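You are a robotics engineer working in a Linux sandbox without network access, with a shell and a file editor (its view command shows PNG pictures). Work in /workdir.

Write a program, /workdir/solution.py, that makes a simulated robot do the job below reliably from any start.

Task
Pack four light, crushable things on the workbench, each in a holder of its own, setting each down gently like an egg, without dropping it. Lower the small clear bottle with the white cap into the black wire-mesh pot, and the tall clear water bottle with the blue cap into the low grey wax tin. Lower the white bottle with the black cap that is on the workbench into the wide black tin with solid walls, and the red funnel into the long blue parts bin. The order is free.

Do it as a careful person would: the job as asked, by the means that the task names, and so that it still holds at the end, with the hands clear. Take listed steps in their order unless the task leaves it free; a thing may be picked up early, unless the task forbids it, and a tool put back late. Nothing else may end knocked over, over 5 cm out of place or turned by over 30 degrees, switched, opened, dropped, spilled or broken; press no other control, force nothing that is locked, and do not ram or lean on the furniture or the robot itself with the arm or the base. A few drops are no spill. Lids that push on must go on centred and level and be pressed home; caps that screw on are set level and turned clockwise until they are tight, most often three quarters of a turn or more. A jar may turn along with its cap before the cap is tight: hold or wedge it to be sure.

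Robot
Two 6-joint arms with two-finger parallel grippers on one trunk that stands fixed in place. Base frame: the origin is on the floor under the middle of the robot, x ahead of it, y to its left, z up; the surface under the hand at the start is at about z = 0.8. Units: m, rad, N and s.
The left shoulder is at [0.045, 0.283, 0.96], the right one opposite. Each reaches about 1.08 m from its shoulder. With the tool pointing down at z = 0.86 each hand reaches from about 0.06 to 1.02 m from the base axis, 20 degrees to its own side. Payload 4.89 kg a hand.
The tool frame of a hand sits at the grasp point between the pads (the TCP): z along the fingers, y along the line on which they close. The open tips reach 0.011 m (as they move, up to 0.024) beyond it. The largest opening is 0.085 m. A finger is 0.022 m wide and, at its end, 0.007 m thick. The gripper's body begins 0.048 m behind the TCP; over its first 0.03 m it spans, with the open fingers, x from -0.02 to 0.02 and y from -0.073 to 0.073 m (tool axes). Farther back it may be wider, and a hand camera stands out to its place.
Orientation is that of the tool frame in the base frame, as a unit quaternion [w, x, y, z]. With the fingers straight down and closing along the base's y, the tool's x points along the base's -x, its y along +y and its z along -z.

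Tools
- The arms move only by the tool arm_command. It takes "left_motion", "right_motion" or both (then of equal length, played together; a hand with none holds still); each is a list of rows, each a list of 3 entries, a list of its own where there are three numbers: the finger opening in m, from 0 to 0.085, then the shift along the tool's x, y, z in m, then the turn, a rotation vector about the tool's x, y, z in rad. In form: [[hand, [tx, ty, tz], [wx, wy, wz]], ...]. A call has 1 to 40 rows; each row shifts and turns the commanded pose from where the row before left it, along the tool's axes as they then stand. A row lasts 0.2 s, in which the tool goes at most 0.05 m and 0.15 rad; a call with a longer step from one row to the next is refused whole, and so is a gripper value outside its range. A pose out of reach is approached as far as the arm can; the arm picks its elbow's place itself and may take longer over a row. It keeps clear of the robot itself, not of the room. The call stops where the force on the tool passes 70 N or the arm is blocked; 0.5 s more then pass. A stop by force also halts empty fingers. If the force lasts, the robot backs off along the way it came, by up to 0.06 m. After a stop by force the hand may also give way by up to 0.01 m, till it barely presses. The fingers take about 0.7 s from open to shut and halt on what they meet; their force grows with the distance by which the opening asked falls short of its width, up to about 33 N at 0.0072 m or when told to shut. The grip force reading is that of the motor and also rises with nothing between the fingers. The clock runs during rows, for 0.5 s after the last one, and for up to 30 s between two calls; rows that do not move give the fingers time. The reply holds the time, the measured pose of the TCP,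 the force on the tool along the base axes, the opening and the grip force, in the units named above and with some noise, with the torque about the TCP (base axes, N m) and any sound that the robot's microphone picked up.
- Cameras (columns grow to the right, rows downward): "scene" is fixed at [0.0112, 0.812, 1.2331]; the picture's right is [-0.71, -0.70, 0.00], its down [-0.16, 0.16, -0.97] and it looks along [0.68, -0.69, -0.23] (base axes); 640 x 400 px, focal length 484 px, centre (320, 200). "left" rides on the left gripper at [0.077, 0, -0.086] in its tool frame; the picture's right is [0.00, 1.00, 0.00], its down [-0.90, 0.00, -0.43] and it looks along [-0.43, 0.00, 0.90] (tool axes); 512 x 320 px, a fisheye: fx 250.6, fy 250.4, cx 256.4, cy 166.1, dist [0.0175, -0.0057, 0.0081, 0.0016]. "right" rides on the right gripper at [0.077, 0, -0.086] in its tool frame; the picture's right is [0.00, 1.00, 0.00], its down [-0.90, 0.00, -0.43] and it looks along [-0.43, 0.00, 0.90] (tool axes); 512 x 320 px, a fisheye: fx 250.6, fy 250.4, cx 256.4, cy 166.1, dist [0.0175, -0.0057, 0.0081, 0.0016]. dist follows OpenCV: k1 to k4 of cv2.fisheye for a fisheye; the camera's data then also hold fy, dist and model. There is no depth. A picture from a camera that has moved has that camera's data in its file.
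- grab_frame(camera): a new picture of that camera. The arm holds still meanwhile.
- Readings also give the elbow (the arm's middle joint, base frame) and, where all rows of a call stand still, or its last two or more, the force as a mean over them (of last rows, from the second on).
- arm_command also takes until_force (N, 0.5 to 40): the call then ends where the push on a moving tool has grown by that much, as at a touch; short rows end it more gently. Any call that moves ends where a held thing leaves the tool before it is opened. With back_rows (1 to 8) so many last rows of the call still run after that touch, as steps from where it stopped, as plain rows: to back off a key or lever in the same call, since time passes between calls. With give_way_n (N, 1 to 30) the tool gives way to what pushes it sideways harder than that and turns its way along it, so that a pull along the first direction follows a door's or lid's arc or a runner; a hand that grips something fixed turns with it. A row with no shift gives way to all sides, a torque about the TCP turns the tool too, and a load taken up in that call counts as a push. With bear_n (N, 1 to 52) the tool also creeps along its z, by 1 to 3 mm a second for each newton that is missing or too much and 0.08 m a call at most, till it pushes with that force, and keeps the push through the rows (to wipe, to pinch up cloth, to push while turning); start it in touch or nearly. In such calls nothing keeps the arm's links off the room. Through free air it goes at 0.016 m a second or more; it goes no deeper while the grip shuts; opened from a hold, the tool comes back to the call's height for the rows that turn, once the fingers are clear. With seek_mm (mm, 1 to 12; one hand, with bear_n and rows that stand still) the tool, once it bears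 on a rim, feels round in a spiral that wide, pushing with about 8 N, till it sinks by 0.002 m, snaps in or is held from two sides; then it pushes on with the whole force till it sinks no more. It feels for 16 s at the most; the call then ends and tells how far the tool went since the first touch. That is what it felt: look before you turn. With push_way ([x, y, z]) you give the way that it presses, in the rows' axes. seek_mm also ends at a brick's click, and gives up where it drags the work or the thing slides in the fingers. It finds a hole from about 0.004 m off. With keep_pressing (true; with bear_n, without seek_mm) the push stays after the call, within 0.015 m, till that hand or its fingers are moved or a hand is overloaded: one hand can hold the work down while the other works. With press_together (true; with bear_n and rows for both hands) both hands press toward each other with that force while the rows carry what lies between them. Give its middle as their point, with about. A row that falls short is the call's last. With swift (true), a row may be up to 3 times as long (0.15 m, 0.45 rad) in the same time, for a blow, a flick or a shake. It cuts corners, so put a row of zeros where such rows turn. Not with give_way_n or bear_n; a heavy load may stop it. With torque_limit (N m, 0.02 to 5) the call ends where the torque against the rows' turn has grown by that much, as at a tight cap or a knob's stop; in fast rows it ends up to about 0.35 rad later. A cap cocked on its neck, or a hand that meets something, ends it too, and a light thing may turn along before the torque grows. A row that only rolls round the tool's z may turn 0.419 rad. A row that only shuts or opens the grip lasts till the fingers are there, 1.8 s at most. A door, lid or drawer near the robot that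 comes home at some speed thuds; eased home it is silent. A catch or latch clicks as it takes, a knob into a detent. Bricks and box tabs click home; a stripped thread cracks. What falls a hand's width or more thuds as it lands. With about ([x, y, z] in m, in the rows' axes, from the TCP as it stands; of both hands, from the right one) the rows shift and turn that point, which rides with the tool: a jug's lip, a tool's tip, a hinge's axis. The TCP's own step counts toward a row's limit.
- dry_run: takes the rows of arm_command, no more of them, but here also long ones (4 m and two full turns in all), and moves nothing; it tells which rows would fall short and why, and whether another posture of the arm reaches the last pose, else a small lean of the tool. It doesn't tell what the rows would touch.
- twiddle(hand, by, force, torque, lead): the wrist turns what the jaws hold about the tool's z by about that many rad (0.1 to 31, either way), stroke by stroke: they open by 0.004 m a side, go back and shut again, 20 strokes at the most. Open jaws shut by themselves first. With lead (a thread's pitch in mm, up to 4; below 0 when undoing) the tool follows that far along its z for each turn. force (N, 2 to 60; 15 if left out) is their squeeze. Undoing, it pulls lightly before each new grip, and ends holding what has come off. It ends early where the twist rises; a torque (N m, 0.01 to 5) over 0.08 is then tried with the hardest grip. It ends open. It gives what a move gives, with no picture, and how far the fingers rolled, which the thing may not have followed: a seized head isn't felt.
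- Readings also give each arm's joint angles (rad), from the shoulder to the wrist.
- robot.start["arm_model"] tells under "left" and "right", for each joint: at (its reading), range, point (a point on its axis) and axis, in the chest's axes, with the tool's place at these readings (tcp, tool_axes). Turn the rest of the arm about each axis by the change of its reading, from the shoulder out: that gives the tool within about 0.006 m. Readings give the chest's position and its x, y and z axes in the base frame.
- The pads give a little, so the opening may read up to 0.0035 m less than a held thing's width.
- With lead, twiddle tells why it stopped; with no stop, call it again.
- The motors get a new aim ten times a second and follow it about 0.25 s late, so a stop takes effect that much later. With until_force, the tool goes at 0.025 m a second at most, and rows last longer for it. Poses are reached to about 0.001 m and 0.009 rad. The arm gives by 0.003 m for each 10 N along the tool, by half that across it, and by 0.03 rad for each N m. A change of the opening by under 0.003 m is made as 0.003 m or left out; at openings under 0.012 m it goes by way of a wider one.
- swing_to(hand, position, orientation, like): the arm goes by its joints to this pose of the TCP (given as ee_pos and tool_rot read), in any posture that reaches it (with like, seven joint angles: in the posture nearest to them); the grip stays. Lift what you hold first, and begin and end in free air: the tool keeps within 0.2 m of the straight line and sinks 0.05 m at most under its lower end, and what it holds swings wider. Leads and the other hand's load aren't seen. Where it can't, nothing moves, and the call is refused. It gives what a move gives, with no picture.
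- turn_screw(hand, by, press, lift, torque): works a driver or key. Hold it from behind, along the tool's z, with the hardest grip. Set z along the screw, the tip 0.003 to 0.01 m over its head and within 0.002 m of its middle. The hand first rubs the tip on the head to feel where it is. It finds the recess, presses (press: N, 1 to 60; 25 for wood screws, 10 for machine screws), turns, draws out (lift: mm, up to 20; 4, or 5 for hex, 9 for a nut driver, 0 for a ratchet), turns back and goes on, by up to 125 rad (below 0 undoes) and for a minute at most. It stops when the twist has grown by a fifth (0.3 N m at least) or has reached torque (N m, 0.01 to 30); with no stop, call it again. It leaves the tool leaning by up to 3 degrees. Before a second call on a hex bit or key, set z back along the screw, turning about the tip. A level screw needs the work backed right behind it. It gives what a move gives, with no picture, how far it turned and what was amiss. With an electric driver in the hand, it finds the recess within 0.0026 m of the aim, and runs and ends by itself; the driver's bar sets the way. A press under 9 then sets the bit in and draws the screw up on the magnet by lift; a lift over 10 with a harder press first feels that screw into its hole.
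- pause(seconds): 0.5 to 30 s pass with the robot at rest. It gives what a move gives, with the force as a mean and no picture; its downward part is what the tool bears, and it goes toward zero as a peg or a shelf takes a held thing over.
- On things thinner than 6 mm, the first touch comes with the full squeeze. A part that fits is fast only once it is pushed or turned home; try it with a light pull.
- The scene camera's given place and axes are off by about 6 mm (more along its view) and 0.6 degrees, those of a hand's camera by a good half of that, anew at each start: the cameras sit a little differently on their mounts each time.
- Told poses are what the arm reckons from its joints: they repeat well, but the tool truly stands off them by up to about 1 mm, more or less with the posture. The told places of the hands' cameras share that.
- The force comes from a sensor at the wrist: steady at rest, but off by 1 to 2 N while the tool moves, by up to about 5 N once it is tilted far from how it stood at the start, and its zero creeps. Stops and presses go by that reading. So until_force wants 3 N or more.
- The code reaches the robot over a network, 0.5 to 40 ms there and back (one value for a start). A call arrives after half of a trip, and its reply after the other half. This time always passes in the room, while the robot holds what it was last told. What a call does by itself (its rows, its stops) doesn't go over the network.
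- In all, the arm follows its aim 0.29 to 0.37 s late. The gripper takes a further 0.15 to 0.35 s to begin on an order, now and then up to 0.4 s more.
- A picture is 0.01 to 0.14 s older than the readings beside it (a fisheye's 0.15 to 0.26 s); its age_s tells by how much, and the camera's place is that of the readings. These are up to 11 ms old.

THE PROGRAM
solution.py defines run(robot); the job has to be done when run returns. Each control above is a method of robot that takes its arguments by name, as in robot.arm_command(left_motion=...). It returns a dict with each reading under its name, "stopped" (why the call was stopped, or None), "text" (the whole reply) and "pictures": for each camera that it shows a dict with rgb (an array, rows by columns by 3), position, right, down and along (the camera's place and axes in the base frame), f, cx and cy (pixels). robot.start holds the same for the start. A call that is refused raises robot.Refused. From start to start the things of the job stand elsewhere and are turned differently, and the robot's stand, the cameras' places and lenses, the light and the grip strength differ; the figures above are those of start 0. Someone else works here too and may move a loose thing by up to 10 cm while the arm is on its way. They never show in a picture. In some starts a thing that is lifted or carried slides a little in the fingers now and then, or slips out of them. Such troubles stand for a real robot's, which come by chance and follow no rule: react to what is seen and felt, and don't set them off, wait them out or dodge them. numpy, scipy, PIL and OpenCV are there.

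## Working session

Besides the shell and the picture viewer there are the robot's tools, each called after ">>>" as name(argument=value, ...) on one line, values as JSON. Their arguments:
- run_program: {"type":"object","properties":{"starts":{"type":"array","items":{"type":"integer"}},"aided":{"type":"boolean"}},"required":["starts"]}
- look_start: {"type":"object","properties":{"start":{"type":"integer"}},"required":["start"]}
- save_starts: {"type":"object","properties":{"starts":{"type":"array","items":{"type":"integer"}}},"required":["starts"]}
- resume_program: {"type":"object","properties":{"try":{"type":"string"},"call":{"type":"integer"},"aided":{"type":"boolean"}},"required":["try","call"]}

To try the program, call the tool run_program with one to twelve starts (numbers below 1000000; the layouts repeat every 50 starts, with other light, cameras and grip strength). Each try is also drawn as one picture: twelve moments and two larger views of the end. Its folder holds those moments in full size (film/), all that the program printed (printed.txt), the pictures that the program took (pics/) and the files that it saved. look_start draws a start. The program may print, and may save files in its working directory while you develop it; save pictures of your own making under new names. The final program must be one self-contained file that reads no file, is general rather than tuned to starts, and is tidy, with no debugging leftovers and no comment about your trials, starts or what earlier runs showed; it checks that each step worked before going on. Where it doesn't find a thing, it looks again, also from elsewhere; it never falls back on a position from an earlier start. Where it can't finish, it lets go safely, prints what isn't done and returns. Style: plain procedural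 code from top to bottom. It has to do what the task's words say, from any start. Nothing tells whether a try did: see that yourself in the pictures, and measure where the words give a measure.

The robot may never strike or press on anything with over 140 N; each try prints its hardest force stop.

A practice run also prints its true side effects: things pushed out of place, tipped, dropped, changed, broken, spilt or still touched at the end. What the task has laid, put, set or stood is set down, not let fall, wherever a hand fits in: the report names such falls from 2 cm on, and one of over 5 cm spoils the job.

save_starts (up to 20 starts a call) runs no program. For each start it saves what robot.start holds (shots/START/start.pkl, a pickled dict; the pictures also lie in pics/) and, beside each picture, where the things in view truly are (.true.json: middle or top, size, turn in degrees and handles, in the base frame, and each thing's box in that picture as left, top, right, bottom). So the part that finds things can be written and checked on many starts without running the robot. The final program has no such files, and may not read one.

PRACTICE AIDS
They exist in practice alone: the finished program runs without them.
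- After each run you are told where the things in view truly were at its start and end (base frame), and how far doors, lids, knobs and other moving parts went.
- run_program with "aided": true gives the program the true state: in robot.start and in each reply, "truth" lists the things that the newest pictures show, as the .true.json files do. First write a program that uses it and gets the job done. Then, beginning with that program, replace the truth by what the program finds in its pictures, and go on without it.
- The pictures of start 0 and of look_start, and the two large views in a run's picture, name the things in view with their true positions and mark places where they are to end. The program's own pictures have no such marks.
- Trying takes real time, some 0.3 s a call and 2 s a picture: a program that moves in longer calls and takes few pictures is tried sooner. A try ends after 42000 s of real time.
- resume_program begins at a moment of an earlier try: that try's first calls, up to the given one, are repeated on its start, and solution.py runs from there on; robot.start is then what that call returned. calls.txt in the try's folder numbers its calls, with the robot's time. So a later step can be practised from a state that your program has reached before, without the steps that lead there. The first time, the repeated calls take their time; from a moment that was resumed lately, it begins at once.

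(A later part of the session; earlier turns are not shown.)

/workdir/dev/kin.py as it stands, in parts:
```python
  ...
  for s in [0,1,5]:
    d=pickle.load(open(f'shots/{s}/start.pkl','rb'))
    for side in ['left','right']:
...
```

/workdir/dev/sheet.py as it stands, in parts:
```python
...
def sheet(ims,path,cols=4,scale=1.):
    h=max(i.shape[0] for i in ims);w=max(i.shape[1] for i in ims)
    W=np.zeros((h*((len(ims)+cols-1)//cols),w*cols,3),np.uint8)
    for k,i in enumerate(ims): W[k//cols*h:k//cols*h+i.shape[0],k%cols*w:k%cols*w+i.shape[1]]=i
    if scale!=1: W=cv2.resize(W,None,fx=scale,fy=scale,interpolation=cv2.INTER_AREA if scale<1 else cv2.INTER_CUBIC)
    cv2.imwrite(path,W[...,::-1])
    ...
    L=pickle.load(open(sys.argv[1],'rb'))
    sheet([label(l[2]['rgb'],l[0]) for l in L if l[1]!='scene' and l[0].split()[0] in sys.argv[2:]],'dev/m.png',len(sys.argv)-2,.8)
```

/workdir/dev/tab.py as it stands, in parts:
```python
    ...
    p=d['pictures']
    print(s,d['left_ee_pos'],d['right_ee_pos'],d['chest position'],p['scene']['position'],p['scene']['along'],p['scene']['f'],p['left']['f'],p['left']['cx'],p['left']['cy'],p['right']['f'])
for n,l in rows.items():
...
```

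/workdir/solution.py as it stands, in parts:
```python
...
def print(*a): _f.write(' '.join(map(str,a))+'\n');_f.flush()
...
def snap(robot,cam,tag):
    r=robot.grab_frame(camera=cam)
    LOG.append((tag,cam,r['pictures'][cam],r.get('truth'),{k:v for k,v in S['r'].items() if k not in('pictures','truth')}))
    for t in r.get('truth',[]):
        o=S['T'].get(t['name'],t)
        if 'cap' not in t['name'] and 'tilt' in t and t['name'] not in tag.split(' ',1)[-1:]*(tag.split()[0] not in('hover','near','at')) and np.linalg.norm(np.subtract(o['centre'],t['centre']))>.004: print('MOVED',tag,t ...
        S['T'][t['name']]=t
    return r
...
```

>>> run_program(starts=[1,2,3,4,5,6,7,9,11,13], aided=true)

```text
start 1: the program ran to its end; ended at 152 s after 106 calls; force stops 0; side effects: none; picture: runs/004_start1/film.png
truly, at the start (base frame, m): empty dye bottle middle [0.61, 0.091, 0.871], turned 173.0 degrees; old dye tin middle [0.887, 0.42, 0.856], turned -83.0 degrees; small bottle middle [0.69, 0.286, 0.874], turned -129.0 degrees; pen pot middle [0.842, 0.044, 0.849], turned 12.0 degrees; water bottle middle [0.663, -0.059, 0.905], turned 59.0 degrees; wax tin middle [0.851, -0.097, 0.825], turned -100.0 degrees; funnel middle [0.687, -0.426, 0.847], turned -63.0 degrees; buckle bin middle [0.86, -0.3, 0.862], turned 0.0 degrees; bottle cap middle [0.69, 0.286, 0.945], turned -129.0 degrees; dye bottle cap middle [0.61, 0.091, 0.938], turned 173.0 degrees; bottle cap middle [0.663, -0.059, 1.006], turned 59.0 degrees
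truly, at the end (base frame, m): empty dye bottle middle [0.887, 0.42, 0.875], turned -156.0 degrees; old dye tin middle [0.887, 0.42, 0.856], turned -83.0 degrees; small bottle middle [0.844, 0.044, 0.879], turned -143.0 degrees; pen pot middle [0.842, 0.044, 0.849], turned 12.0 degrees; water bottle middle [0.852, -0.1, 0.909], turned 50.0 degrees; wax tin middle [0.851, -0.097, 0.825], turned -100.0 degrees; funnel middle [0.864, -0.307, 0.851], turned -55.0 degrees; buckle bin middle [0.86, -0.3, 0.863], turned 0.0 degrees; dye bottle cap middle [0.887, 0.42, 0.942], turned -156.0 degrees; bottle cap middle [0.852, -0.099, 1.01], turned 50.0 degrees
truly, parts that move: desk fan vanes turns from 0 (shut) to 180 (open) degrees: 0 at the start, 0 to 0 on the way, 0 at the end; roller box flap turns from 0 (shut) to 115 (open) degrees: -0 at the start, -0 to -0 on the way, -0 at the end; dye roller turns from 0 (shut) to 360 (open) degrees: -0 at the start, -0 to -0 on the way, -0 at the end; peg jaw turns from 0 (shut) to 27 (open) degrees: -0 at the start, -0 to -0 on the way, -0 at the end; peg jaw turns from 0 (shut) to 27 (open) degrees: -0 at the start, -0 to -0 on the way, -0 at the end; peg jaw turns from 0 (shut) to 27 (open) degrees: -0 at the start, -0 to -0 on the way, -0 at the end

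start 2: the program ran to its end; ended at 146 s after 106 calls; force stops 0; side effects: none; picture: runs/004_start2/film.png
truly, at the start (base frame, m): empty dye bottle middle [0.709, 0.428, 0.871], turned 63.0 degrees; old dye tin middle [0.856, 0.389, 0.856], turned -9.0 degrees; small bottle middle [0.631, 0.11, 0.874], turned 93.0 degrees; pen pot middle [0.849, 0.075, 0.849], turned -131.0 degrees; water bottle middle [0.634, -0.01, 0.905], turned -13.0 degrees; wax tin middle [0.842, -0.061, 0.825], turned 0.0 degrees; funnel middle [0.655, -0.41, 0.847], turned -83.0 degrees; buckle bin middle [0.86, -0.3, 0.862], turned 0.0 degrees; bottle cap middle [0.631, 0.11, 0.945], turned 93.0 degrees; bottle cap middle [0.634, -0.01, 1.006], turned -13.0 degrees; dye bottle cap middle [0.709, 0.428, 0.938], turned 63.0 degrees
truly, at the end (base frame, m): empty dye bottle middle [0.859, 0.388, 0.875], turned 60.0 degrees; old dye tin middle [0.856, 0.389, 0.856], turned -8.0 degrees; small bottle middle [0.85, 0.075, 0.878], turned 98.0 degrees; pen pot middle [0.849, 0.075, 0.849], turned -131.0 degrees; water bottle middle [0.842, -0.061, 0.909], turned -24.0 degrees; wax tin middle [0.842, -0.061, 0.825], turned 0.0 degrees; funnel middle [0.862, -0.308, 0.851], turned -75.0 degrees; buckle bin middle [0.86, -0.3, 0.863], turned 0.0 degrees; dye bottle cap middle [0.859, 0.388, 0.942], turned 60.0 degrees
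truly, parts that move: desk fan vanes turns from 0 (shut) to 180 (open) degrees: 0 at the start, 0 to 0 on the way, 0 at the end; peg jaw turns from 0 (shut) to 27 (open) degrees: -0 at the start, -0 to -0 on the way, -0 at the end; peg jaw turns from 0 (shut) to 27 (open) degrees: -0 at the start, -0 to -0 on the way, -0 at the end; roller box flap turns from 0 (shut) to 115 (open) degrees: -0 at the start, -0 to -0 on the way, -0 at the end; dye roller turns from 0 (shut) to 360 (open) degrees: -0 at the start, -0 to -0 on the way, -0 at the end

start 3: the program ran to its end; ended at 150 s after 106 calls; force stops 0; side effects: none; picture: runs/004_start3/film.png
truly, at the start (base frame, m): empty dye bottle middle [0.663, 0.225, 0.871], turned -168.0 degrees; old dye tin middle [0.872, 0.41, 0.856], turned -10.0 degrees; small bottle middle [0.763, 0.348, 0.874], turned -83.0 degrees; pen pot middle [0.875, 0.132, 0.849], turned 16.0 degrees; water bottle middle [0.653, -0.05, 0.905], turned 122.0 degrees; wax tin middle [0.85, -0.024, 0.825], turned 171.0 degrees; funnel middle [0.651, -0.389, 0.847], turned -19.0 degrees; buckle bin middle [0.86, -0.25, 0.862], turned 0.0 degrees; bottle cap middle [0.653, -0.05, 1.006], turned 122.0 degrees; dye bottle cap middle [0.663, 0.225, 0.938], turned -168.0 degrees
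truly, at the end (base frame, m): empty dye bottle middle [0.872, 0.408, 0.875], turned -151.0 degrees; old dye tin middle [0.872, 0.41, 0.856], turned -10.0 degrees; small bottle middle [0.874, 0.131, 0.878], turned -97.0 degrees; pen pot middle [0.875, 0.132, 0.849], turned 16.0 degrees; water bottle middle [0.849, -0.024, 0.909], turned 116.0 degrees; wax tin middle [0.85, -0.024, 0.825], turned 171.0 degrees; funnel middle [0.861, -0.253, 0.851], turned -10.0 degrees; buckle bin middle [0.86, -0.25, 0.863], turned 0.0 degrees; dye bottle cap middle [0.872, 0.408, 0.942], turned -151.0 degrees
truly, parts that move: desk fan vanes turns from 0 (shut) to 180 (open) degrees: 0 at the start, 0 to 0 on the way, 0 at the end; roller box flap turns from 0 (shut) to 115 (open) degrees: -0 at the start, -0 to -0 on the way, -0 at the end; dye roller turns from 0 (shut) to 360 (open) degrees: -0 at the start, -0 to -0 on the way, -0 at the end; peg jaw turns from 0 (shut) to 27 (open) degrees: -0 at the start, -0 to -0 on the way, -0 at the end; peg jaw turns from 0 (shut) to 27 (open) degrees: -0 at the start, -0 to -0 on the way, -0 at the end; peg jaw turns from 0 (shut) to 27 (open) degrees: -0 at the start, -0 to -0 on the way, -0 at the end

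start 4: the program ran to its end; ended at 149 s after 106 calls; force stops 0; side effects: none; picture: runs/004_start4/film.png
truly, at the start (base frame, m): empty dye bottle middle [0.695, 0.193, 0.871], turned -57.0 degrees; old dye tin middle [0.873, 0.32, 0.856], turned -16.0 degrees; small bottle middle [0.615, 0.052, 0.874], turned -89.0 degrees; pen pot middle [0.883, 0.148, 0.849], turned 5.0 degrees; water bottle middle [0.63, -0.125, 0.905], turned -5.0 degrees; wax tin middle [0.841, 0.025, 0.825], turned 86.0 degrees; funnel middle [0.708, -0.028, 0.847], turned -170.0 degrees; buckle bin middle [0.86, -0.3, 0.862], turned 0.0 degrees; bottle cap middle [0.63, -0.125, 1.006], turned -5.0 degrees; dye bottle cap middle [0.695, 0.193, 0.938], turned -57.0 degrees; bottle cap middle [0.615, 0.052, 0.945], turned -89.0 degrees
truly, at the end (base frame, m): empty dye bottle middle [0.873, 0.321, 0.875], turned -45.0 degrees; old dye tin middle [0.873, 0.32, 0.856], turned -16.0 degrees; small bottle middle [0.883, 0.147, 0.878], turned -74.0 degrees; pen pot middle [0.883, 0.148, 0.849], turned 5.0 degrees; water bottle middle [0.84, 0.024, 0.909], turned -3.0 degrees; wax tin middle [0.841, 0.025, 0.825], turned 86.0 degrees; funnel middle [0.858, -0.296, 0.851], turned 168.0 degrees; buckle bin middle [0.86, -0.3, 0.863], turned 0.0 degrees; dye bottle cap middle [0.873, 0.321, 0.942], turned -45.0 degrees
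truly, parts that move: dye roller turns from 0 (shut) to 360 (open) degrees: -0 at the start, -0 to -0 on the way, -0 at the end; roller box flap turns from 0 (shut) to 115 (open) degrees: -0 at the start, -0 to -0 on the way, -0 at the end; desk fan vanes turns from 0 (shut) to 180 (open) degrees: 0 at the start, 0 to 0 on the way, 0 at the end; peg jaw turns from 0 (shut) to 27 (open) degrees: -0 at the start, -0 to -0 on the way, -0 at the end; peg jaw turns from 0 (shut) to 27 (open) degrees: -0 at the start, -0 to -0 on the way, -0 at the end; peg jaw turns from 0 (shut) to 27 (open) degrees: -0 at the start, -0 to -0 on the way, -0 at the end; buckle prong turns from 0 (shut) to 170 (open) degrees: -0 at the start, -0 to -0 on the way, -0 at the end

start 5: the program ran to its end; ended at 146 s after 106 calls; force stops 0; side effects: none; picture: runs/004_start5/film.png
truly, at the start (base frame, m): empty dye bottle middle [0.712, 0.448, 0.871], turned -19.0 degrees; old dye tin middle [0.845, 0.311, 0.856], turned -71.0 degrees; small bottle middle [0.628, 0.104, 0.874], turned -55.0 degrees; pen pot middle [0.872, 0.151, 0.849], turned -8.0 degrees; water bottle middle [0.779, -0.037, 0.905], turned -178.0 degrees; wax tin middle [0.875, -0.039, 0.825], turned 175.0 degrees; funnel middle [0.707, -0.275, 0.847], turned 89.0 degrees; buckle bin middle [0.86, -0.3, 0.862], turned 0.0 degrees; bottle cap middle [0.628, 0.104, 0.945], turned -55.0 degrees; bottle cap middle [0.779, -0.037, 1.006], turned -178.0 degrees; dye bottle cap middle [0.712, 0.448, 0.938], turned -19.0 degrees
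truly, at the end (base frame, m): empty dye bottle middle [0.845, 0.311, 0.875], turned -29.0 degrees; old dye tin middle [0.845, 0.311, 0.856], turned -71.0 degrees; small bottle middle [0.872, 0.151, 0.878], turned -45.0 degrees; pen pot middle [0.872, 0.151, 0.849], turned -8.0 degrees; water bottle middle [0.876, -0.038, 0.909], turned 179.0 degrees; wax tin middle [0.875, -0.039, 0.825], turned 175.0 degrees; funnel middle [0.865, -0.292, 0.851], turned 85.0 degrees; buckle bin middle [0.86, -0.3, 0.863], turned 0.0 degrees; dye bottle cap middle [0.845, 0.311, 0.942], turned -29.0 degrees
truly, parts that move: dye roller turns from 0 (shut) to 360 (open) degrees: -0 at the start, -0 to -0 on the way, -0 at the end; desk fan vanes turns from 0 (shut) to 180 (open) degrees: 0 at the start, 0 to 0 on the way, 0 at the end; peg jaw turns from 0 (shut) to 27 (open) degrees: -0 at the start, -0 to -0 on the way, -0 at the end; peg jaw turns from 0 (shut) to 27 (open) degrees: -0 at the start, -0 to -0 on the way, -0 at the end; peg jaw turns from 0 (shut) to 27 (open) degrees: -0 at the start, -0 to -0 on the way, -0 at the end; roller box flap turns from 0 (shut) to 115 (open) degrees: -0 at the start, -0 to -0 on the way, -0 at the end

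start 6: the program ran to its end; ended at 145 s after 106 calls; force stops 0; side effects: none; picture: runs/004_start6/film.png
truly, at the start (base frame, m): empty dye bottle middle [0.609, 0.164, 0.871], turned 159.0 degrees; old dye tin middle [0.855, 0.227, 0.856], turned -107.0 degrees; small bottle middle [0.63, 0.033, 0.874], turned 107.0 degrees; pen pot middle [0.875, 0.08, 0.849], turned -118.0 degrees; water bottle middle [0.655, -0.125, 0.905], turned -99.0 degrees; wax tin middle [0.861, -0.06, 0.825], turned 131.0 degrees; funnel middle [0.653, -0.395, 0.847], turned -98.0 degrees; buckle bin middle [0.86, -0.35, 0.862], turned 0.0 degrees; bottle cap middle [0.655, -0.125, 1.006], turned -99.0 degrees; dye bottle cap middle [0.609, 0.164, 0.938], turned 159.0 degrees; bottle cap middle [0.63, 0.033, 0.945], turned 107.0 degrees
truly, at the end (base frame, m): empty dye bottle middle [0.856, 0.225, 0.875], turned 170.0 degrees; old dye tin middle [0.855, 0.227, 0.856], turned -107.0 degrees; small bottle middle [0.875, 0.08, 0.878], turned 119.0 degrees; pen pot middle [0.875, 0.08, 0.849], turned -118.0 degrees; water bottle middle [0.86, -0.061, 0.909], turned -101.0 degrees; wax tin middle [0.861, -0.06, 0.825], turned 131.0 degrees; funnel middle [0.86, -0.358, 0.851], turned -95.0 degrees; buckle bin middle [0.86, -0.35, 0.863], turned 0.0 degrees; dye bottle cap middle [0.856, 0.225, 0.942], turned 170.0 degrees
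truly, parts that move: desk fan vanes turns from 0 (shut) to 180 (open) degrees: 0 at the start, 0 to 0 on the way, 0 at the end; peg jaw turns from 0 (shut) to 27 (open) degrees: -0 at the start, -0 to -0 on the way, -0 at the end; roller box flap turns from 0 (shut) to 115 (open) degrees: -0 at the start, -0 to -0 on the way, -0 at the end; dye roller turns from 0 (shut) to 360 (open) degrees: -0 at the start, -0 to -0 on the way, -0 at the end

start 7: the program ran to its end; ended at 149 s after 106 calls; force stops 0; side effects: none; picture: runs/004_start7/film.png
truly, at the start (base frame, m): empty dye bottle middle [0.612, 0.284, 0.871], turned -161.0 degrees; old dye tin middle [0.851, 0.174, 0.856], turned 178.0 degrees; small bottle middle [0.636, 0.103, 0.874], turned 18.0 degrees; pen pot middle [0.88, 0.05, 0.849], turned 0.0 degrees; water bottle middle [0.713, -0.051, 0.905], turned -4.0 degrees; wax tin middle [0.846, -0.073, 0.825], turned 94.0 degrees; funnel middle [0.725, -0.158, 0.847], turned 9.0 degrees; buckle bin middle [0.86, -0.35, 0.862], turned 0.0 degrees; bottle cap middle [0.636, 0.103, 0.945], turned 18.0 degrees; dye bottle cap middle [0.612, 0.284, 0.938], turned -161.0 degrees; bottle cap middle [0.713, -0.051, 1.006], turned -4.0 degrees
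truly, at the end (base frame, m): empty dye bottle middle [0.851, 0.175, 0.875], turned -164.0 degrees; old dye tin middle [0.851, 0.174, 0.856], turned 178.0 degrees; small bottle middle [0.88, 0.049, 0.878], turned 22.0 degrees; pen pot middle [0.88, 0.05, 0.849], turned 0.0 degrees; water bottle middle [0.845, -0.072, 0.909], turned -9.0 degrees; wax tin middle [0.846, -0.073, 0.825], turned 94.0 degrees; funnel middle [0.861, -0.352, 0.851], turned -7.0 degrees; buckle bin middle [0.86, -0.35, 0.863], turned 0.0 degrees; dye bottle cap middle [0.851, 0.175, 0.942], turned -164.0 degrees
truly, parts that move: dye roller turns from 0 (shut) to 360 (open) degrees: -0 at the start, -0 to -0 on the way, -0 at the end; roller box flap turns from 0 (shut) to 115 (open) degrees: -0 at the start, -0 to -0 on the way, -0 at the end; desk fan vanes turns from 0 (shut) to 180 (open) degrees: 0 at the start, 0 to 0 on the way, 0 at the end

start 9: the program ran to its end; ended at 147 s after 106 calls; force stops 0; side effects: none; picture: runs/004_start9/film.png
truly, at the start (base frame, m): empty dye bottle middle [0.712, 0.032, 0.871], turned 82.0 degrees; old dye tin middle [0.899, 0.285, 0.856], turned 33.0 degrees; small bottle middle [0.683, 0.285, 0.874], turned 146.0 degrees; pen pot middle [0.919, 0.043, 0.849], turned -60.0 degrees; water bottle middle [0.795, -0.078, 0.905], turned -91.0 degrees; wax tin middle [0.93, -0.07, 0.825], turned 0.0 degrees; funnel middle [0.738, -0.329, 0.847], turned -44.0 degrees; buckle bin middle [0.91, -0.3, 0.862], turned 0.0 degrees; bottle cap middle [0.795, -0.078, 1.006], turned -91.0 degrees; bottle cap middle [0.683, 0.285, 0.945], turned 146.0 degrees; dye bottle cap middle [0.712, 0.032, 0.938], turned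 82.0 degrees
truly, at the end (base frame, m): empty dye bottle middle [0.899, 0.285, 0.875], turned 104.0 degrees; old dye tin middle [0.899, 0.285, 0.856], turned 33.0 degrees; small bottle middle [0.916, 0.044, 0.878], turned 135.0 degrees; pen pot middle [0.919, 0.043, 0.849], turned -60.0 degrees; water bottle middle [0.931, -0.07, 0.909], turned -94.0 degrees; wax tin middle [0.93, -0.07, 0.825], turned 0.0 degrees; funnel middle [0.913, -0.307, 0.851], turned -43.0 degrees; buckle bin middle [0.91, -0.3, 0.863], turned 0.0 degrees; dye bottle cap middle [0.899, 0.285, 0.942], turned 104.0 degrees
truly, parts that move: desk fan vanes turns from 0 (shut) to 180 (open) degrees: 0 at the start, 0 to 0 on the way, 0 at the end; roller box flap turns from 0 (shut) to 115 (open) degrees: -0 at the start, -0 to -0 on the way, -0 at the end; dye roller turns from 0 (shut) to 360 (open) degrees: -0 at the start, -0 to -0 on the way, -0 at the end; peg jaw turns from 0 (shut) to 27 (open) degrees: -0 at the start, -0 to -0 on the way, -0 at the end

start 11: the program ran to its end; ended at 153 s after 106 calls; force stops 0; side effects: none; picture: runs/004_start11/film.png
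truly, at the start (base frame, m): empty dye bottle middle [0.797, 0.283, 0.871], turned -170.0 degrees; old dye tin middle [0.924, 0.348, 0.856], turned 109.0 degrees; small bottle middle [0.641, 0.067, 0.874], turned -167.0 degrees; pen pot middle [0.926, 0.067, 0.849], turned 114.0 degrees; water bottle middle [0.758, -0.083, 0.905], turned -88.0 degrees; wax tin middle [0.906, -0.153, 0.825], turned -54.0 degrees; funnel middle [0.711, -0.393, 0.847], turned 72.0 degrees; buckle bin middle [0.91, -0.35, 0.862], turned 0.0 degrees; bottle cap middle [0.641, 0.067, 0.945], turned -167.0 degrees; bottle cap middle [0.758, -0.083, 1.006], turned -88.0 degrees; dye bottle cap middle [0.797, 0.283, 0.938], turned -170.0 degrees
truly, at the end (base frame, m): empty dye bottle middle [0.923, 0.348, 0.875], turned -164.0 degrees; old dye tin middle [0.924, 0.348, 0.856], turned 109.0 degrees; small bottle middle [0.927, 0.066, 0.878], turned -158.0 degrees; pen pot middle [0.926, 0.067, 0.849], turned 114.0 degrees; water bottle middle [0.908, -0.152, 0.909], turned -96.0 degrees; wax tin middle [0.906, -0.153, 0.825], turned -54.0 degrees; funnel middle [0.908, -0.344, 0.851], turned 74.0 degrees; buckle bin middle [0.91, -0.35, 0.863], turned 0.0 degrees
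truly, parts that move: desk fan vanes turns from 0 (shut) to 180 (open) degrees: 0 at the start, 0 to 0 on the way, 0 at the end; peg jaw turns from 0 (shut) to 27 (open) degrees: -0 at the start, -0 to -0 on the way, -0 at the end; peg jaw turns from 0 (shut) to 27 (open) degrees: -0 at the start, -0 to -0 on the way, -0 at the end; peg jaw turns from 0 (shut) to 27 (open) degrees: -0 at the start, -0 to -0 on the way, -0 at the end; roller box flap turns from 0 (shut) to 115 (open) degrees: -0 at the start, -0 to -0 on the way, -0 at the end; dye roller turns from 0 (shut) to 360 (open) degrees: -0 at the start, -0 to -0 on the way, -0 at the end

start 13: the program ran to its end; ended at 141 s after 106 calls; force stops 0; side effects: none; picture: runs/004_start13/film.png
truly, at the start (base frame, m): empty dye bottle middle [0.744, 0.454, 0.871], turned -62.0 degrees; old dye tin middle [0.863, 0.339, 0.856], turned 3.0 degrees; small bottle middle [0.754, 0.315, 0.874], turned -47.0 degrees; pen pot middle [0.87, 0.14, 0.849], turned 97.0 degrees; water bottle middle [0.609, -0.099, 0.905], turned -13.0 degrees; wax tin middle [0.869, -0.072, 0.825], turned 63.0 degrees; funnel middle [0.688, -0.39, 0.847], turned 172.0 degrees; buckle bin middle [0.86, -0.3, 0.862], turned 0.0 degrees; bottle cap middle [0.609, -0.099, 1.006], turned -13.0 degrees; bottle cap middle [0.754, 0.315, 0.945], turned -47.0 degrees; dye bottle cap middle [0.744, 0.454, 0.938], turned -62.0 degrees
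truly, at the end (base frame, m): empty dye bottle middle [0.864, 0.339, 0.875], turned -71.0 degrees; old dye tin middle [0.863, 0.339, 0.856], turned 3.0 degrees; small bottle middle [0.872, 0.14, 0.878], turned -57.0 degrees; pen pot middle [0.87, 0.14, 0.849], turned 97.0 degrees; water bottle middle [0.869, -0.073, 0.909], turned -20.0 degrees; wax tin middle [0.869, -0.072, 0.825], turned 63.0 degrees; funnel middle [0.86, -0.299, 0.851], turned 179.0 degrees; buckle bin middle [0.86, -0.3, 0.863], turned 0.0 degrees; dye bottle cap middle [0.864, 0.339, 0.942], turned -71.0 degrees
truly, parts that move: desk fan vanes turns from 0 (shut) to 180 (open) degrees: 0 at the start, 0 to 0 on the way, 0 at the end; peg jaw turns from 0 (shut) to 27 (open) degrees: -0 at the start, -0 to -0 on the way, -0 at the end; peg jaw turns from 0 (shut) to 27 (open) degrees: -0 at the start, -0 to -0 on the way, -0 at the end; peg jaw turns from 0 (shut) to 27 (open) degrees: -0 at the start, -0 to -0 on the way, -0 at the end; roller box flap turns from 0 (shut) to 115 (open) degrees: -0 at the start, -0 to -0 on the way, -0 at the end; dye roller turns from 0 (shut) to 360 (open) degrees: -0 at the start, -0 to -0 on the way, -0 at the end
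```

```bash
cd /workdir; grep -H -E "MOVED|left the|sound" runs/004_*/trace.txt | cut -c1-150; cat > dev/an1.py <<'E'
import pickle,glob,numpy as np
for f in sorted(glob.glob('runs/004_*/log.pkl')):
    L=pickle.load(open(f,'rb'));out={}
    for tag,cam,pic,tr,r in L:
        if cam=='scene' or tag.split()[0] not in('grip','lift','pre','over','set'): continue
        n=tag.split(' ',1)[1];t=[t for t in tr if t['name']==n]
        if t: out.setdefault(n[:5],[]).append('%d/%d'%(round(1000*(r[cam+'_ee_pos'][2]-t[0]['foot_top_z'][1])),t[0]['tilt']))
        if tag.startswith('set'): out[n[:5]].append('%.1f %.0fN'%(r[cam+'_opening']*1000,r[cam+'_grip_force']))
    print(f.split('/')[1][9:],' | '.join(k+' '+' '.join(v) for k,v in out.items()))
T={}
for l in pickle.load(open('runs/002_start0/log.pkl','rb')):
    for t in l[3]: T[t['name']]=t
for n,t in T.items(): print(n,t['centre'],t.get('size'),end='; ')
E
python3 dev/an1.py
```

```text
runs/004_start1/trace.txt:MOVED pre empty dye bottle clothes peg [0.996, 0.535, 0.81] [0.996, 0.575, 0.81] 90
runs/004_start1/trace.txt:MOVED over empty dye bottle clothes peg [0.996, 0.575, 0.81] [0.996, 0.535, 0.81] 90
runs/004_start1/trace.txt:MOVED over empty dye bottle clothes peg [0.996, 0.535, 0.81] [0.996, 0.575, 0.81] 90
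runs/004_start1/trace.txt:MOVED set empty dye bottle clothes peg [0.996, 0.575, 0.81] [0.996, 0.535, 0.81] 90
runs/004_start1/trace.txt:MOVED set empty dye bottle clothes peg [0.996, 0.535, 0.81] [0.996, 0.575, 0.81] 90
runs/004_start1/trace.txt:MOVED after empty dye bottle clothes peg [0.996, 0.575, 0.81] [0.996, 0.535, 0.81] 90
runs/004_start1/trace.txt:MOVED after empty dye bottle clothes peg [0.996, 0.535, 0.81] [0.996, 0.575, 0.81] 90
runs/004_start11/trace.txt:MOVED pre empty dye bottle clothes peg [1.046, 0.485, 0.81] [1.046, 0.525, 0.81] 90
runs/004_start11/trace.txt:MOVED over empty dye bottle clothes peg [1.046, 0.525, 0.81] [1.046, 0.485, 0.81] 90
runs/004_start11/trace.txt:MOVED over empty dye bottle clothes peg [1.046, 0.485, 0.81] [1.046, 0.525, 0.81] 90
runs/004_start11/trace.txt:MOVED set empty dye bottle clothes peg [1.046, 0.525, 0.81] [1.046, 0.485, 0.81] 90
runs/004_start11/trace.txt:MOVED set empty dye bottle clothes peg [1.046, 0.485, 0.81] [1.046, 0.525, 0.81] 90
runs/004_start11/trace.txt:MOVED after empty dye bottle clothes peg [1.046, 0.525, 0.81] [1.046, 0.485, 0.81] 90
runs/004_start11/trace.txt:MOVED after empty dye bottle clothes peg [1.046, 0.485, 0.81] [1.046, 0.525, 0.81] 90
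runs/004_start13/trace.txt:MOVED hover empty dye bottle clothes peg [0.996, 0.535, 0.81] [0.996, 0.575, 0.81] 90
runs/004_start13/trace.txt:MOVED near empty dye bottle clothes peg [0.996, 0.575, 0.81] [0.996, 0.535, 0.81] 90
runs/004_start13/trace.txt:MOVED near empty dye bottle clothes peg [0.996, 0.535, 0.81] [0.996, 0.575, 0.81] 90
runs/004_start13/trace.txt:MOVED at empty dye bottle clothes peg [0.996, 0.575, 0.81] [0.996, 0.535, 0.81] 90
runs/004_start13/trace.txt:MOVED at empty dye bottle clothes peg [0.996, 0.535, 0.81] [0.996, 0.575, 0.81] 90
runs/004_start13/trace.txt:MOVED grip empty dye bottle clothes peg [0.996, 0.575, 0.81] [0.996, 0.535, 0.81] 90
runs/004_start13/trace.txt:MOVED grip empty dye bottle clothes peg [0.996, 0.535, 0.81] [0.996, 0.575, 0.81] 90
runs/004_start13/trace.txt:MOVED grip empty dye bottle clothes peg [0.996, 0.575, 0.81] [0.996, 0.535, 0.81] 90
runs/004_start13/trace.txt:MOVED grip empty dye bottle clothes peg [0.996, 0.535, 0.81] [0.996, 0.575, 0.81] 90
runs/004_start13/trace.txt:MOVED lift empty dye bottle clothes peg [0.996, 0.575, 0.81] [0.996, 0.535, 0.81] 90
runs/004_start13/trace.txt:MOVED lift empty dye bottle clothes peg [0.996, 0.535, 0.81] [0.996, 0.575, 0.81] 90
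runs/004_start13/trace.txt:MOVED pre empty dye bottle clothes peg [0.996, 0.575, 0.81] [0.996, 0.535, 0.81] 90
runs/004_start2/trace.txt:MOVED hover empty dye bottle clothes peg [0.996, 0.535, 0.81] [0.996, 0.575, 0.81] 90
runs/004_start2/trace.txt:MOVED near empty dye bottle clothes peg [0.996, 0.575, 0.81] [0.996, 0.535, 0.81] 90
runs/004_start2/trace.txt:MOVED near empty dye bottle clothes peg [0.996, 0.535, 0.81] [0.996, 0.575, 0.81] 90
runs/004_start2/trace.txt:MOVED at empty dye bottle clothes peg [0.996, 0.575, 0.81] [0.996, 0.535, 0.81] 90
runs/004_start2/trace.txt:MOVED at empty dye bottle clothes peg [0.996, 0.535, 0.81] [0.996, 0.575, 0.81] 90
runs/004_start2/trace.txt:MOVED grip empty dye bottle clothes peg [0.996, 0.575, 0.81] [0.996, 0.535, 0.81] 90
runs/004_start2/trace.txt:MOVED grip empty dye bottle clothes peg [0.996, 0.535, 0.81] [0.996, 0.575, 0.81] 90
runs/004_start2/trace.txt:MOVED grip empty dye bottle clothes peg [0.996, 0.575, 0.81] [0.996, 0.535, 0.81] 90
runs/004_start2/trace.txt:MOVED grip empty dye bottle clothes peg [0.996, 0.535, 0.81] [0.996, 0.575, 0.81] 90
runs/004_start2/trace.txt:MOVED lift empty dye bottle clothes peg [0.996, 0.575, 0.81] [0.996, 0.535, 0.81] 90
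runs/004_start2/trace.txt:MOVED lift empty dye bottle clothes peg [0.996, 0.535, 0.81] [0.996, 0.575, 0.81] 90
runs/004_start2/trace.txt:MOVED pre empty dye bottle clothes peg [0.996, 0.575, 0.81] [0.996, 0.535, 0.81] 90
runs/004_start2/trace.txt:MOVED pre empty dye bottle clothes peg [0.996, 0.535, 0.81] [0.996, 0.575, 0.81] 90
runs/004_start2/trace.txt:MOVED over empty dye bottle clothes peg [0.996, 0.575, 0.81] [0.996, 0.535, 0.81] 90
runs/004_start2/trace.txt:MOVED over empty dye bottle clothes peg [0.996, 0.535, 0.81] [0.996, 0.575, 0.81] 90
runs/004_start2/trace.txt:MOVED set empty dye bottle clothes peg [0.996, 0.575, 0.81] [0.996, 0.535, 0.81] 90
runs/004_start2/trace.txt:MOVED set empty dye bottle clothes peg [0.996, 0.535, 0.81] [0.996, 0.575, 0.81] 90
runs/004_start2/trace.txt:MOVED after empty dye bottle clothes peg [0.996, 0.575, 0.81] [0.996, 0.535, 0.81] 90
runs/004_start2/trace.txt:MOVED after empty dye bottle clothes peg [0.996, 0.535, 0.81] [0.996, 0.575, 0.81] 90
runs/004_start5/trace.txt:MOVED near funnel funnel [0.707, -0.275, 0.847] [0.704, -0.239, 0.847] 0
runs/004_start5/trace.txt:MOVED at funnel funnel [0.704, -0.239, 0.847] [0.702, -0.219, 0.847] 0
runs/004_start5/trace.txt:MOVED hover empty dye bottle clothes peg [0.996, 0.535, 0.81] [0.996, 0.575, 0.81] 90
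runs/004_start5/trace.txt:MOVED near empty dye bottle clothes peg [0.996, 0.575, 0.81] [0.996, 0.535, 0.81] 90
runs/004_start5/trace.txt:MOVED near empty dye bottle clothes peg [0.996, 0.535, 0.81] [0.996, 0.575, 0.81] 90
runs/004_start5/trace.txt:MOVED at empty dye bottle clothes peg [0.996, 0.575, 0.81] [0.996, 0.535, 0.81] 90
runs/004_start5/trace.txt:MOVED at empty dye bottle clothes peg [0.996, 0.535, 0.81] [0.996, 0.575, 0.81] 90
runs/004_start5/trace.txt:MOVED grip empty dye bottle clothes peg [0.996, 0.575, 0.81] [0.996, 0.535, 0.81] 90
runs/004_start5/trace.txt:MOVED grip empty dye bottle clothes peg [0.996, 0.535, 0.81] [0.996, 0.575, 0.81] 90
runs/004_start5/trace.txt:MOVED grip empty dye bottle clothes peg [0.996, 0.575, 0.81] [0.996, 0.535, 0.81] 90
runs/004_start5/trace.txt:MOVED grip empty dye bottle clothes peg [0.996, 0.535, 0.81] [0.996, 0.575, 0.81] 90
runs/004_start5/trace.txt:MOVED lift empty dye bottle clothes peg [0.996, 0.575, 0.81] [0.996, 0.535, 0.81] 90
runs/004_start5/trace.txt:MOVED lift empty dye bottle clothes peg [0.996, 0.535, 0.81] [0.996, 0.575, 0.81] 90
runs/004_start5/trace.txt:MOVED pre empty dye bottle clothes peg [0.996, 0.575, 0.81] [0.996, 0.535, 0.81] 90
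1 funne -3/0 -3/1 -3/0 -4/1 -3/0 12.7 6N | empty 6/0 6/0 6/1 6/1 6/0 32.9 17N | small 5/0 5/0 6/1 5/0 5/0 28.8 6N | water 6/0 5/1 5/0 5/0 6/0 31.9 17N
11 funne -4/0 -4/0 -3/0 -4/1 -4/0 13.3 12N | empty 6/0 5/1 6/0 6/0 6/0 32.5 17N | small 5/0 5/0 5/0 5/0 5/0 28.5 11N | water 5/0 4/0 5/0 5/0 5/0 31.9 8N
13 funne -3/0 -2/0 -3/0 -2/0 -3/0 12.7 9N | empty 6/0 5/1 5/0 5/0 6/0 32.9 17N | small 5/0 5/1 5/1 5/0 5/1 28.3 9N | water 5/0 5/0 5/0 5/0 5/0 31.5 6N
2 funne -3/0 -3/0 -4/0 -3/0 -3/0 13.3 13N | empty 5/0 4/1 5/0 4/1 4/1 32.6 17N | small 4/0 4/1 4/1 4/1 4/1 28.6 20N | water 5/0 5/0 5/0 5/0 5/0 32.0 7N
3 funne -3/0 -4/0 -3/0 -4/0 -4/0 13.3 9N | empty 5/0 5/1 6/0 5/0 5/0 32.8 16N | small 5/0 4/1 5/0 5/0 5/0 28.8 6N | water 5/0 6/0 6/0 5/0 6/0 31.7 3N
4 funne -3/0 -3/0 -3/0 -2/0 -3/0 12.7 10N | empty 7/0 8/0 7/0 7/0 8/0 32.3 21N | small 6/0 6/1 6/1 7/1 6/1 28.4 10N | water 6/0 6/1 6/0 5/1 6/0 32.1 21N
5 funne -3/0 -3/1 -3/1 -3/0 -3/0 12.7 7N | empty 6/0 6/0 5/0 6/0 6/0 32.8 18N | small 5/0 4/0 5/1 5/0 5/0 28.9 7N | water 6/0 5/0 5/0 5/0 5/0 32.0 18N
6 funne -3/0 -2/0 -3/0 -2/0 -2/0 12.8 11N | empty 5/0 4/1 5/1 4/1 4/1 32.8 17N | small 5/0 5/0 5/0 5/0 5/0 28.5 17N | water 5/0 5/0 5/0 5/0 5/0 32.0 18N
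7 funne -3/0 -3/1 -3/0 -3/0 -3/0 13.3 8N | empty 6/0 6/1 6/1 5/0 6/0 32.6 20N | small 6/0 5/0 6/0 5/0 5/0 28.6 7N | water 5/0 4/1 5/1 5/1 5/0 32.0 18N
9 funne -3/0 -4/0 -3/0 -3/0 -3/0 13.1 10N | empty 5/0 5/0 5/0 5/0 5/0 32.8 18N | small 5/0 5/0 5/0 5/0 4/1 28.8 17N | water 6/0 6/0 5/0 5/0 6/0 32.0 17N
empty dye bottle [0.846, 0.467, 0.875] [0.056, 0.056, 0.142]; old dye tin [0.844, 0.469, 0.856] [0.12, 0.117, 0.112]; small bottle [0.876, 0.08, 0.878] [0.047, 0.045, 0.149]; pen pot [0.875, 0.081, 0.849] [0.08, 0.08, 0.098]; water bottle [0.865, -0.093, 0.909] [0.061, 0.059, 0.21]; wax tin [0.867, -0.092, 0.825] [0.086, 0.086, 0.05]; funnel [0.86, -0.302, 0.851] [0.101, 0.086, 0.094]; buckle bin [0.86, -0.3, 0.863] [0.15, 0.235, 0.125]; bottle cap [0.876, 0.08, 0.949] [0.029, 0.028, 0.013]; dye bottle cap [0.846, 0.467, 0.942] [0.033, 0.032, 0.015]; leather offcut [0.89, -0.5, 0.801] None; sponge [0.99, -0.25, 0.816] None; sanding block [0.98, -0.13, 0.808] [0.115, 0.054, 0.017]; desk fan vanes [1.135, -0.472, 1.065] None; desk fan [1.135, -0.43, 0.999] [0.268, 0.22, 0.399]; wooden edge slicker [1.048, -0.14, 0.813] [0.138, 0.026, 0.026]; dye brush [1.115, -0.185, 0.806] [0.154, 0.036, 0.012]; roller box lid [1.0, 0.165, 0.81] [0.118, 0.098, 0.02]; batch card [0.99, 0.41, 0.8] None; roller box flap [1.007, 0.054, 0.831] None; roller box [1.0, 0.03, 0.816] [0.112, 0.092, 0.032]; dye roller [1.001, 0.007, 0.821] None; peg jaw [0.995, 0.61, 0.81] None; clothes peg [0.996, 0.575, 0.81] [0.013, 0.027, 0.062]; peg tray [0.995, 0.58, 0.812] [0.11, 0.15, 0.025]; rubber stamp [1.075, 0.3, 0.839] [0.062, 0.032, 0.078]; water pot [1.13, 0.165, 0.843] [0.104, 0.101, 0.085]; 
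```

```bash
cd /workdir; cp solution.py dev/aided0.py; cat > dev/geo.py <<'E'
import numpy as np,cv2,pickle,glob,json
def project(pic,P):
    d=np.asarray(P)-pic['position'];x,y,z=d@pic['right'],d@pic['down'],d@pic['along']
    if 'dist' not in pic: return np.stack([pic['cx']+pic['f']*x/z,pic['cy']+pic['f']*y/z],-1)
    r=np.hypot(x,y)+1e-9;t=np.arctan2(r,z);k=pic['dist'];t2=t*t
    s=t*(1+t2*(k[0]+t2*(k[1]+t2*(k[2]+t2*k[3]))))/r
    return np.stack([pic['cx']+pic['f']*x*s,pic['cy']+pic['fy']*y*s],-1)
def samp(pic,P):
    uv=project(pic,P).astype(np.float32);return cv2.remap(pic['rgb'],uv[...,0],uv[...,1],cv2.INTER_CUBIC)
E
cat > dev/prof.py <<'E'
import sys;sys.path.insert(0,'dev')
from geo import *;from sheet import *
ims=[]
for n in ['water bottle','small bottle','empty dye bottle','funnel']:
    c=[]
    for s in range(20):
        pic=pickle.load(open(f'shots/{s}/start.pkl','rb'))['pictures']['scene']
        for t in json.load(open(f'shots/{s}/pics/000_scene.true.json'))['things']:
            if t['name']==n and t['box'][3]<398: c.append((np.linalg.norm(pic['position']-t['centre'])/pic['f']*(1+3*(pic['position'][2]-1.15)),pic,t))
    c.sort(key=lambda a:a[0])
    for _,pic,t in c[:1]:
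        p=np.r_[t['centre'][:2],.8];s=np.cross(p-pic['position'],[0,0,1]);s/=np.linalg.norm(s)
        Z,U=np.mgrid[.23:-.03:780j,-.06:.06:360j]
        im=samp(pic,p+U[...,None]*s+Z[...,None]*[0,0,1]).copy()
        for k in range(0,23,2):
            y=int((.23-k/100)*3000);cv2.line(im,(0,y),(40,y),(255,255,0),1);cv2.putText(im,str(k),(2,y-2),0,.4,(255,255,0))
        for k in range(-5,6): cv2.line(im,(180+30*k,760),(180+30*k,780),(255,255,0),1)
        ims.append(im)
sheet(ims,'dev/m.png',4)
E
python3 dev/prof.py
```

```text
(no output)
```

View /workdir/dev/m.png

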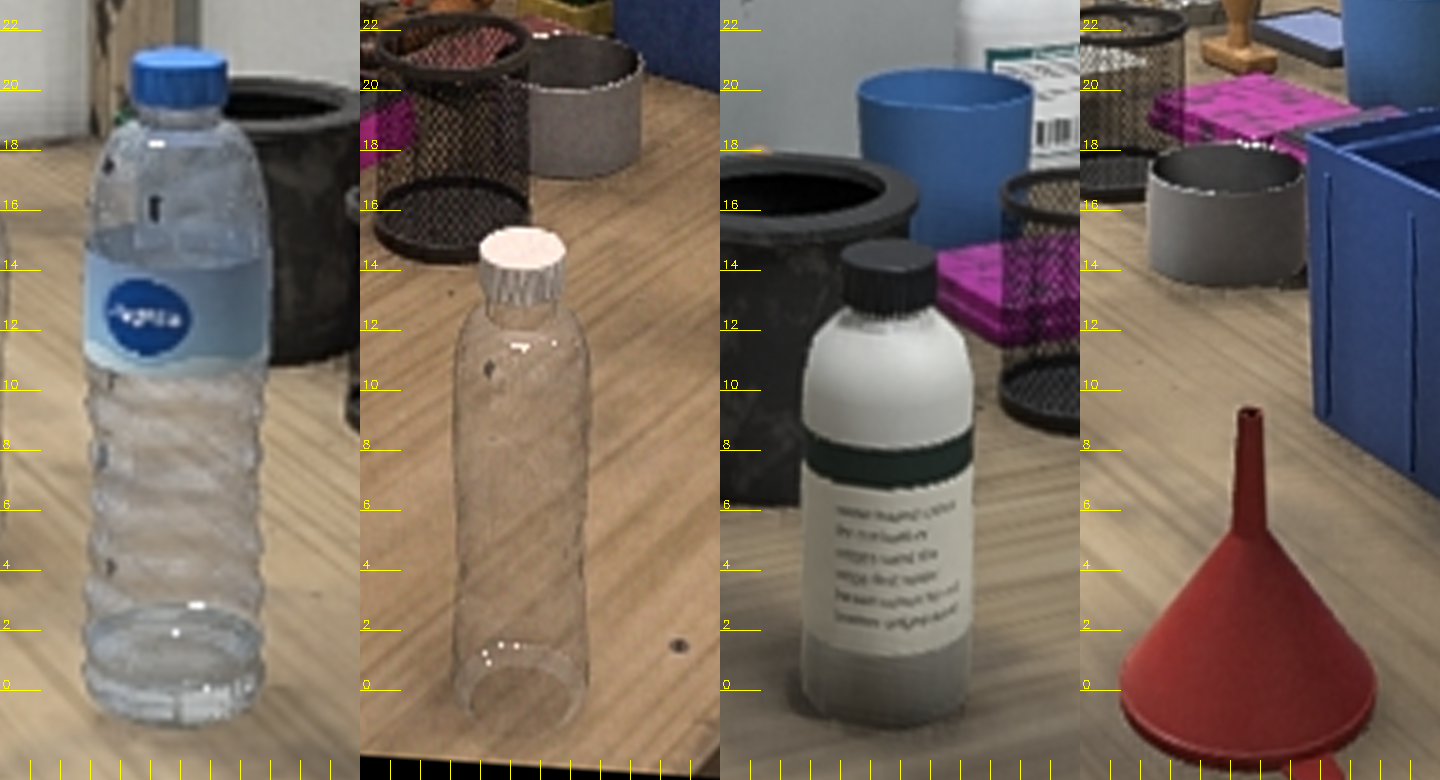

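```bash
cd /workdir; cat > dev/col.py <<'E'
import sys;sys.path.insert(0,'dev')
from geo import *;from sheet import *
def axis(t):
    c=np.array(t['centre'][:2])
    if t['name']=='funnel': a=np.radians(t['yaw']);c=c-.0075*np.array([np.cos(a),np.sin(a)])
    return np.r_[c,t['foot_top_z'][0]]
parts={'water bottle':[(.213,.01),(.175,.025)],'small bottle':[(.152,.009)],'empty dye bottle':[(.145,.01),(.112,.024)],'funnel':[(.02,.025)],'pen pot':[(.004,.025),(.098,.039)],'wax tin':[(.05,.036),(.02,.01)],'old dye tin':[(.112,.052),(.112,.03)],'buckle bin':[(.06,.05)]}
out={};woods=[]
a=np.linspace(0,6.28,8,endpoint=False);ims={}
for f in sorted(glob.glob('runs/004_*/log.pkl')):
    for k,(tag,cam,pic,tr,r) in enumerate(pickle.load(open(f,'rb'))):
        if cam=='scene':continue
        X,Y=np.mgrid[.6:.9:.01,-.5:.55:.01];P=np.stack([X,Y,X*0+.8],-1);uv=project(pic,P);ok=(uv[...,0]>20)&(uv[...,0]<492)&(uv[...,1]>5)&(uv[...,1]<190)
        if ok.sum()<50: continue
        wood=np.median(samp(pic,P)[ok],0);woods.append(wood)
        st=tag.split()[0]
        if k<4 and len(ims)<12 and k%2==len(ims)//2%2: ims[f,k]=pic['rgb']
        for t in tr:
            n=t['name']
            if n not in parts: continue
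            own=tag.endswith(n) or tag.endswith({'pen pot':'small bottle','wax tin':'water bottle','old dye tin':'dye bottle','buckle bin':'funnel'}.get(n,'x')) and st=='pre'
            if not(k<4 or own): continue
            g={'hover':'hover','near':'near','after':'near','survey':'survey'}.get(st,'held')
            for h,rr in parts[n]:
                P=axis(t)+np.c_[rr*np.cos(a),rr*np.sin(a),a*0+h];uv=project(pic,P)
                ok=(uv[:,0]>30)&(uv[:,0]<482)&(uv[:,1]>5)&((uv[:,1]<195)|(abs(uv[:,0]-256)<22))
                c=np.log((samp(pic,P[None])[0][ok]+8.)/(wood+8))
                out.setdefault((n,h,rr,g),[]).extend(np.c_[c[:,1],c[:,0]-c[:,1],c[:,2]-c[:,1]])
        if k<4:
            X,Y=np.mgrid[.6:.8:.02,.5:.58:.02];P=np.stack([X,Y,X*0+.8],-1);uv=project(pic,P);ok=(uv[...,0]>20)&(uv[...,0]<492)&(uv[...,1]>5)&(uv[...,1]<190)
            c=np.log((samp(pic,P)[ok]+8.)/(wood+8));out.setdefault(('wood',0,0,''),[]).extend(np.c_[c[:,1],c[:,0]-c[:,1],c[:,2]-c[:,1]])
print(np.percentile(woods,[0,2,50,98,100],axis=0).tolist())
for k in sorted(out):
    print(*k,len(out[k]),*[' '.join('%.2f'%x for x in r)+' |' for r in np.percentile(out[k],[4,50,96],axis=0).T])
sheet(list(ims.values())[:9],'dev/m.png',3)
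E
python3 dev/col.py
```

```text
[[15.0, 20.0, 53.0], [29.56, 40.339999999999996, 72.34], [164.25, 149.0, 126.0], [202.0, 182.0, 154.21999999999997], [215.5, 194.0, 165.0]]
buckle bin 0.06 0.05 held 80 -0.68 -0.35 0.12 | -0.58 -0.45 -0.30 | 0.31 0.44 0.60 |
buckle bin 0.06 0.05 survey 296 -0.73 -0.50 -0.29 | -0.57 -0.50 -0.31 | 0.57 0.67 0.75 |
empty dye bottle 0.112 0.024 held 263 -1.66 -0.11 0.21 | -0.11 -0.07 -0.01 | 0.00 0.10 0.20 |
empty dye bottle 0.112 0.024 hover 77 -0.30 0.02 0.31 | -0.10 -0.06 0.01 | 0.01 0.09 0.13 |
empty dye bottle 0.112 0.024 near 103 -0.82 0.01 0.32 | -0.11 -0.07 -0.03 | 0.02 0.10 0.16 |
empty dye bottle 0.112 0.024 survey 216 -0.72 0.20 0.46 | -0.11 -0.08 -0.01 | -0.01 0.11 0.18 |
empty dye bottle 0.145 0.01 held 448 -1.76 -0.53 -0.06 | -0.13 -0.09 -0.04 | 0.07 0.18 0.21 |
empty dye bottle 0.145 0.01 hover 80 -0.85 -0.61 -0.35 | -0.11 -0.09 -0.07 | 0.13 0.18 0.20 |
empty dye bottle 0.145 0.01 near 160 -1.06 -0.56 -0.20 | -0.12 -0.09 -0.04 | 0.10 0.18 0.21 |
empty dye bottle 0.145 0.01 survey 208 -0.92 -0.52 -0.03 | -0.12 -0.09 -0.01 | 0.00 0.16 0.21 |
funnel 0.02 0.025 held 354 -1.61 -0.86 0.19 | -0.10 0.83 1.30 | -0.47 -0.04 0.14 |
funnel 0.02 0.025 hover 80 -1.24 -0.82 -0.61 | 0.84 0.91 0.96 | -0.06 -0.00 0.06 |
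funnel 0.02 0.025 near 151 -1.36 -0.86 -0.45 | 0.67 0.92 1.10 | -0.20 -0.02 0.31 |
funnel 0.02 0.025 survey 211 -1.12 -0.80 -0.34 | 0.33 0.91 0.99 | -0.02 0.06 0.14 |
old dye tin 0.112 0.03 held 80 -1.80 -1.36 -1.14 | -0.14 -0.09 -0.03 | 0.08 0.16 0.22 |
old dye tin 0.112 0.03 survey 243 -2.23 -1.39 -0.90 | -0.16 -0.10 -0.05 | 0.07 0.14 0.19 |
old dye tin 0.112 0.052 held 80 -1.03 -0.64 -0.43 | -0.10 -0.09 -0.05 | 0.08 0.13 0.17 |
old dye tin 0.112 0.052 survey 245 -1.29 -0.53 -0.21 | -0.13 -0.09 -0.03 | 0.03 0.11 0.16 |
pen pot 0.004 0.025 held 80 -0.90 -0.67 -0.56 | -0.10 -0.06 -0.02 | 0.08 0.13 0.16 |
pen pot 0.004 0.025 survey 320 -1.06 -0.89 -0.60 | -0.13 -0.07 -0.04 | 0.07 0.13 0.21 |
pen pot 0.098 0.039 held 80 -0.97 -0.59 -0.09 | -0.08 -0.01 0.03 | -0.04 0.05 0.14 |
pen pot 0.098 0.039 survey 320 -1.12 -0.67 -0.10 | -0.07 0.01 0.61 | -0.06 0.07 0.73 |
small bottle 0.152 0.009 held 476 -0.37 0.31 0.59 | -0.15 -0.10 -0.04 | -0.31 0.15 0.20 |
small bottle 0.152 0.009 hover 80 0.34 0.42 0.52 | -0.11 -0.09 -0.07 | 0.14 0.17 0.18 |
small bottle 0.152 0.009 near 160 0.27 0.46 0.99 | -0.17 -0.09 0.20 | -0.44 0.12 0.19 |
small bottle 0.152 0.009 survey 272 0.12 0.41 0.56 | -0.13 -0.09 -0.04 | 0.06 0.14 0.18 |
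water bottle 0.175 0.025 held 221 -0.37 -0.10 0.21 | -0.57 -0.12 -0.01 | 0.02 0.22 0.57 |
water bottle 0.175 0.025 hover 64 -0.29 -0.07 0.16 | -0.25 -0.11 -0.01 | 0.03 0.19 0.33 |
water bottle 0.175 0.025 near 82 -0.36 -0.10 0.13 | -0.28 -0.13 -0.03 | 0.06 0.21 0.39 |
water bottle 0.175 0.025 survey 298 -0.40 0.03 0.26 | -0.63 -0.14 0.00 | -0.00 0.20 0.57 |
water bottle 0.213 0.01 held 419 -0.35 0.02 0.21 | -0.60 -0.47 -0.33 | 0.37 0.55 0.63 |
water bottle 0.213 0.01 hover 80 -0.12 0.09 0.20 | -0.61 -0.50 -0.25 | 0.35 0.50 0.60 |
water bottle 0.213 0.01 near 160 -0.24 0.03 0.16 | -0.69 -0.54 -0.37 | 0.43 0.56 0.66 |
water bottle 0.213 0.01 survey 294 -0.31 0.16 0.30 | -0.70 -0.57 -0.15 | 0.20 0.42 0.62 |
wax tin 0.02 0.01 held 80 -0.17 0.06 0.31 | -0.54 -0.11 -0.08 | 0.16 0.21 0.52 |
wax tin 0.02 0.01 survey 320 -0.32 -0.03 0.12 | -0.13 -0.09 -0.07 | 0.10 0.13 0.18 |
wax tin 0.05 0.036 held 80 -1.18 -0.03 0.29 | -0.60 -0.10 -0.06 | 0.11 0.18 0.57 |
wax tin 0.05 0.036 survey 320 -0.88 -0.17 0.13 | -0.13 -0.09 0.00 | -0.01 0.12 0.18 |
wood 0 0  800 -0.15 0.10 0.22 | -0.08 0.01 0.03 | -0.07 -0.03 0.06 |
```

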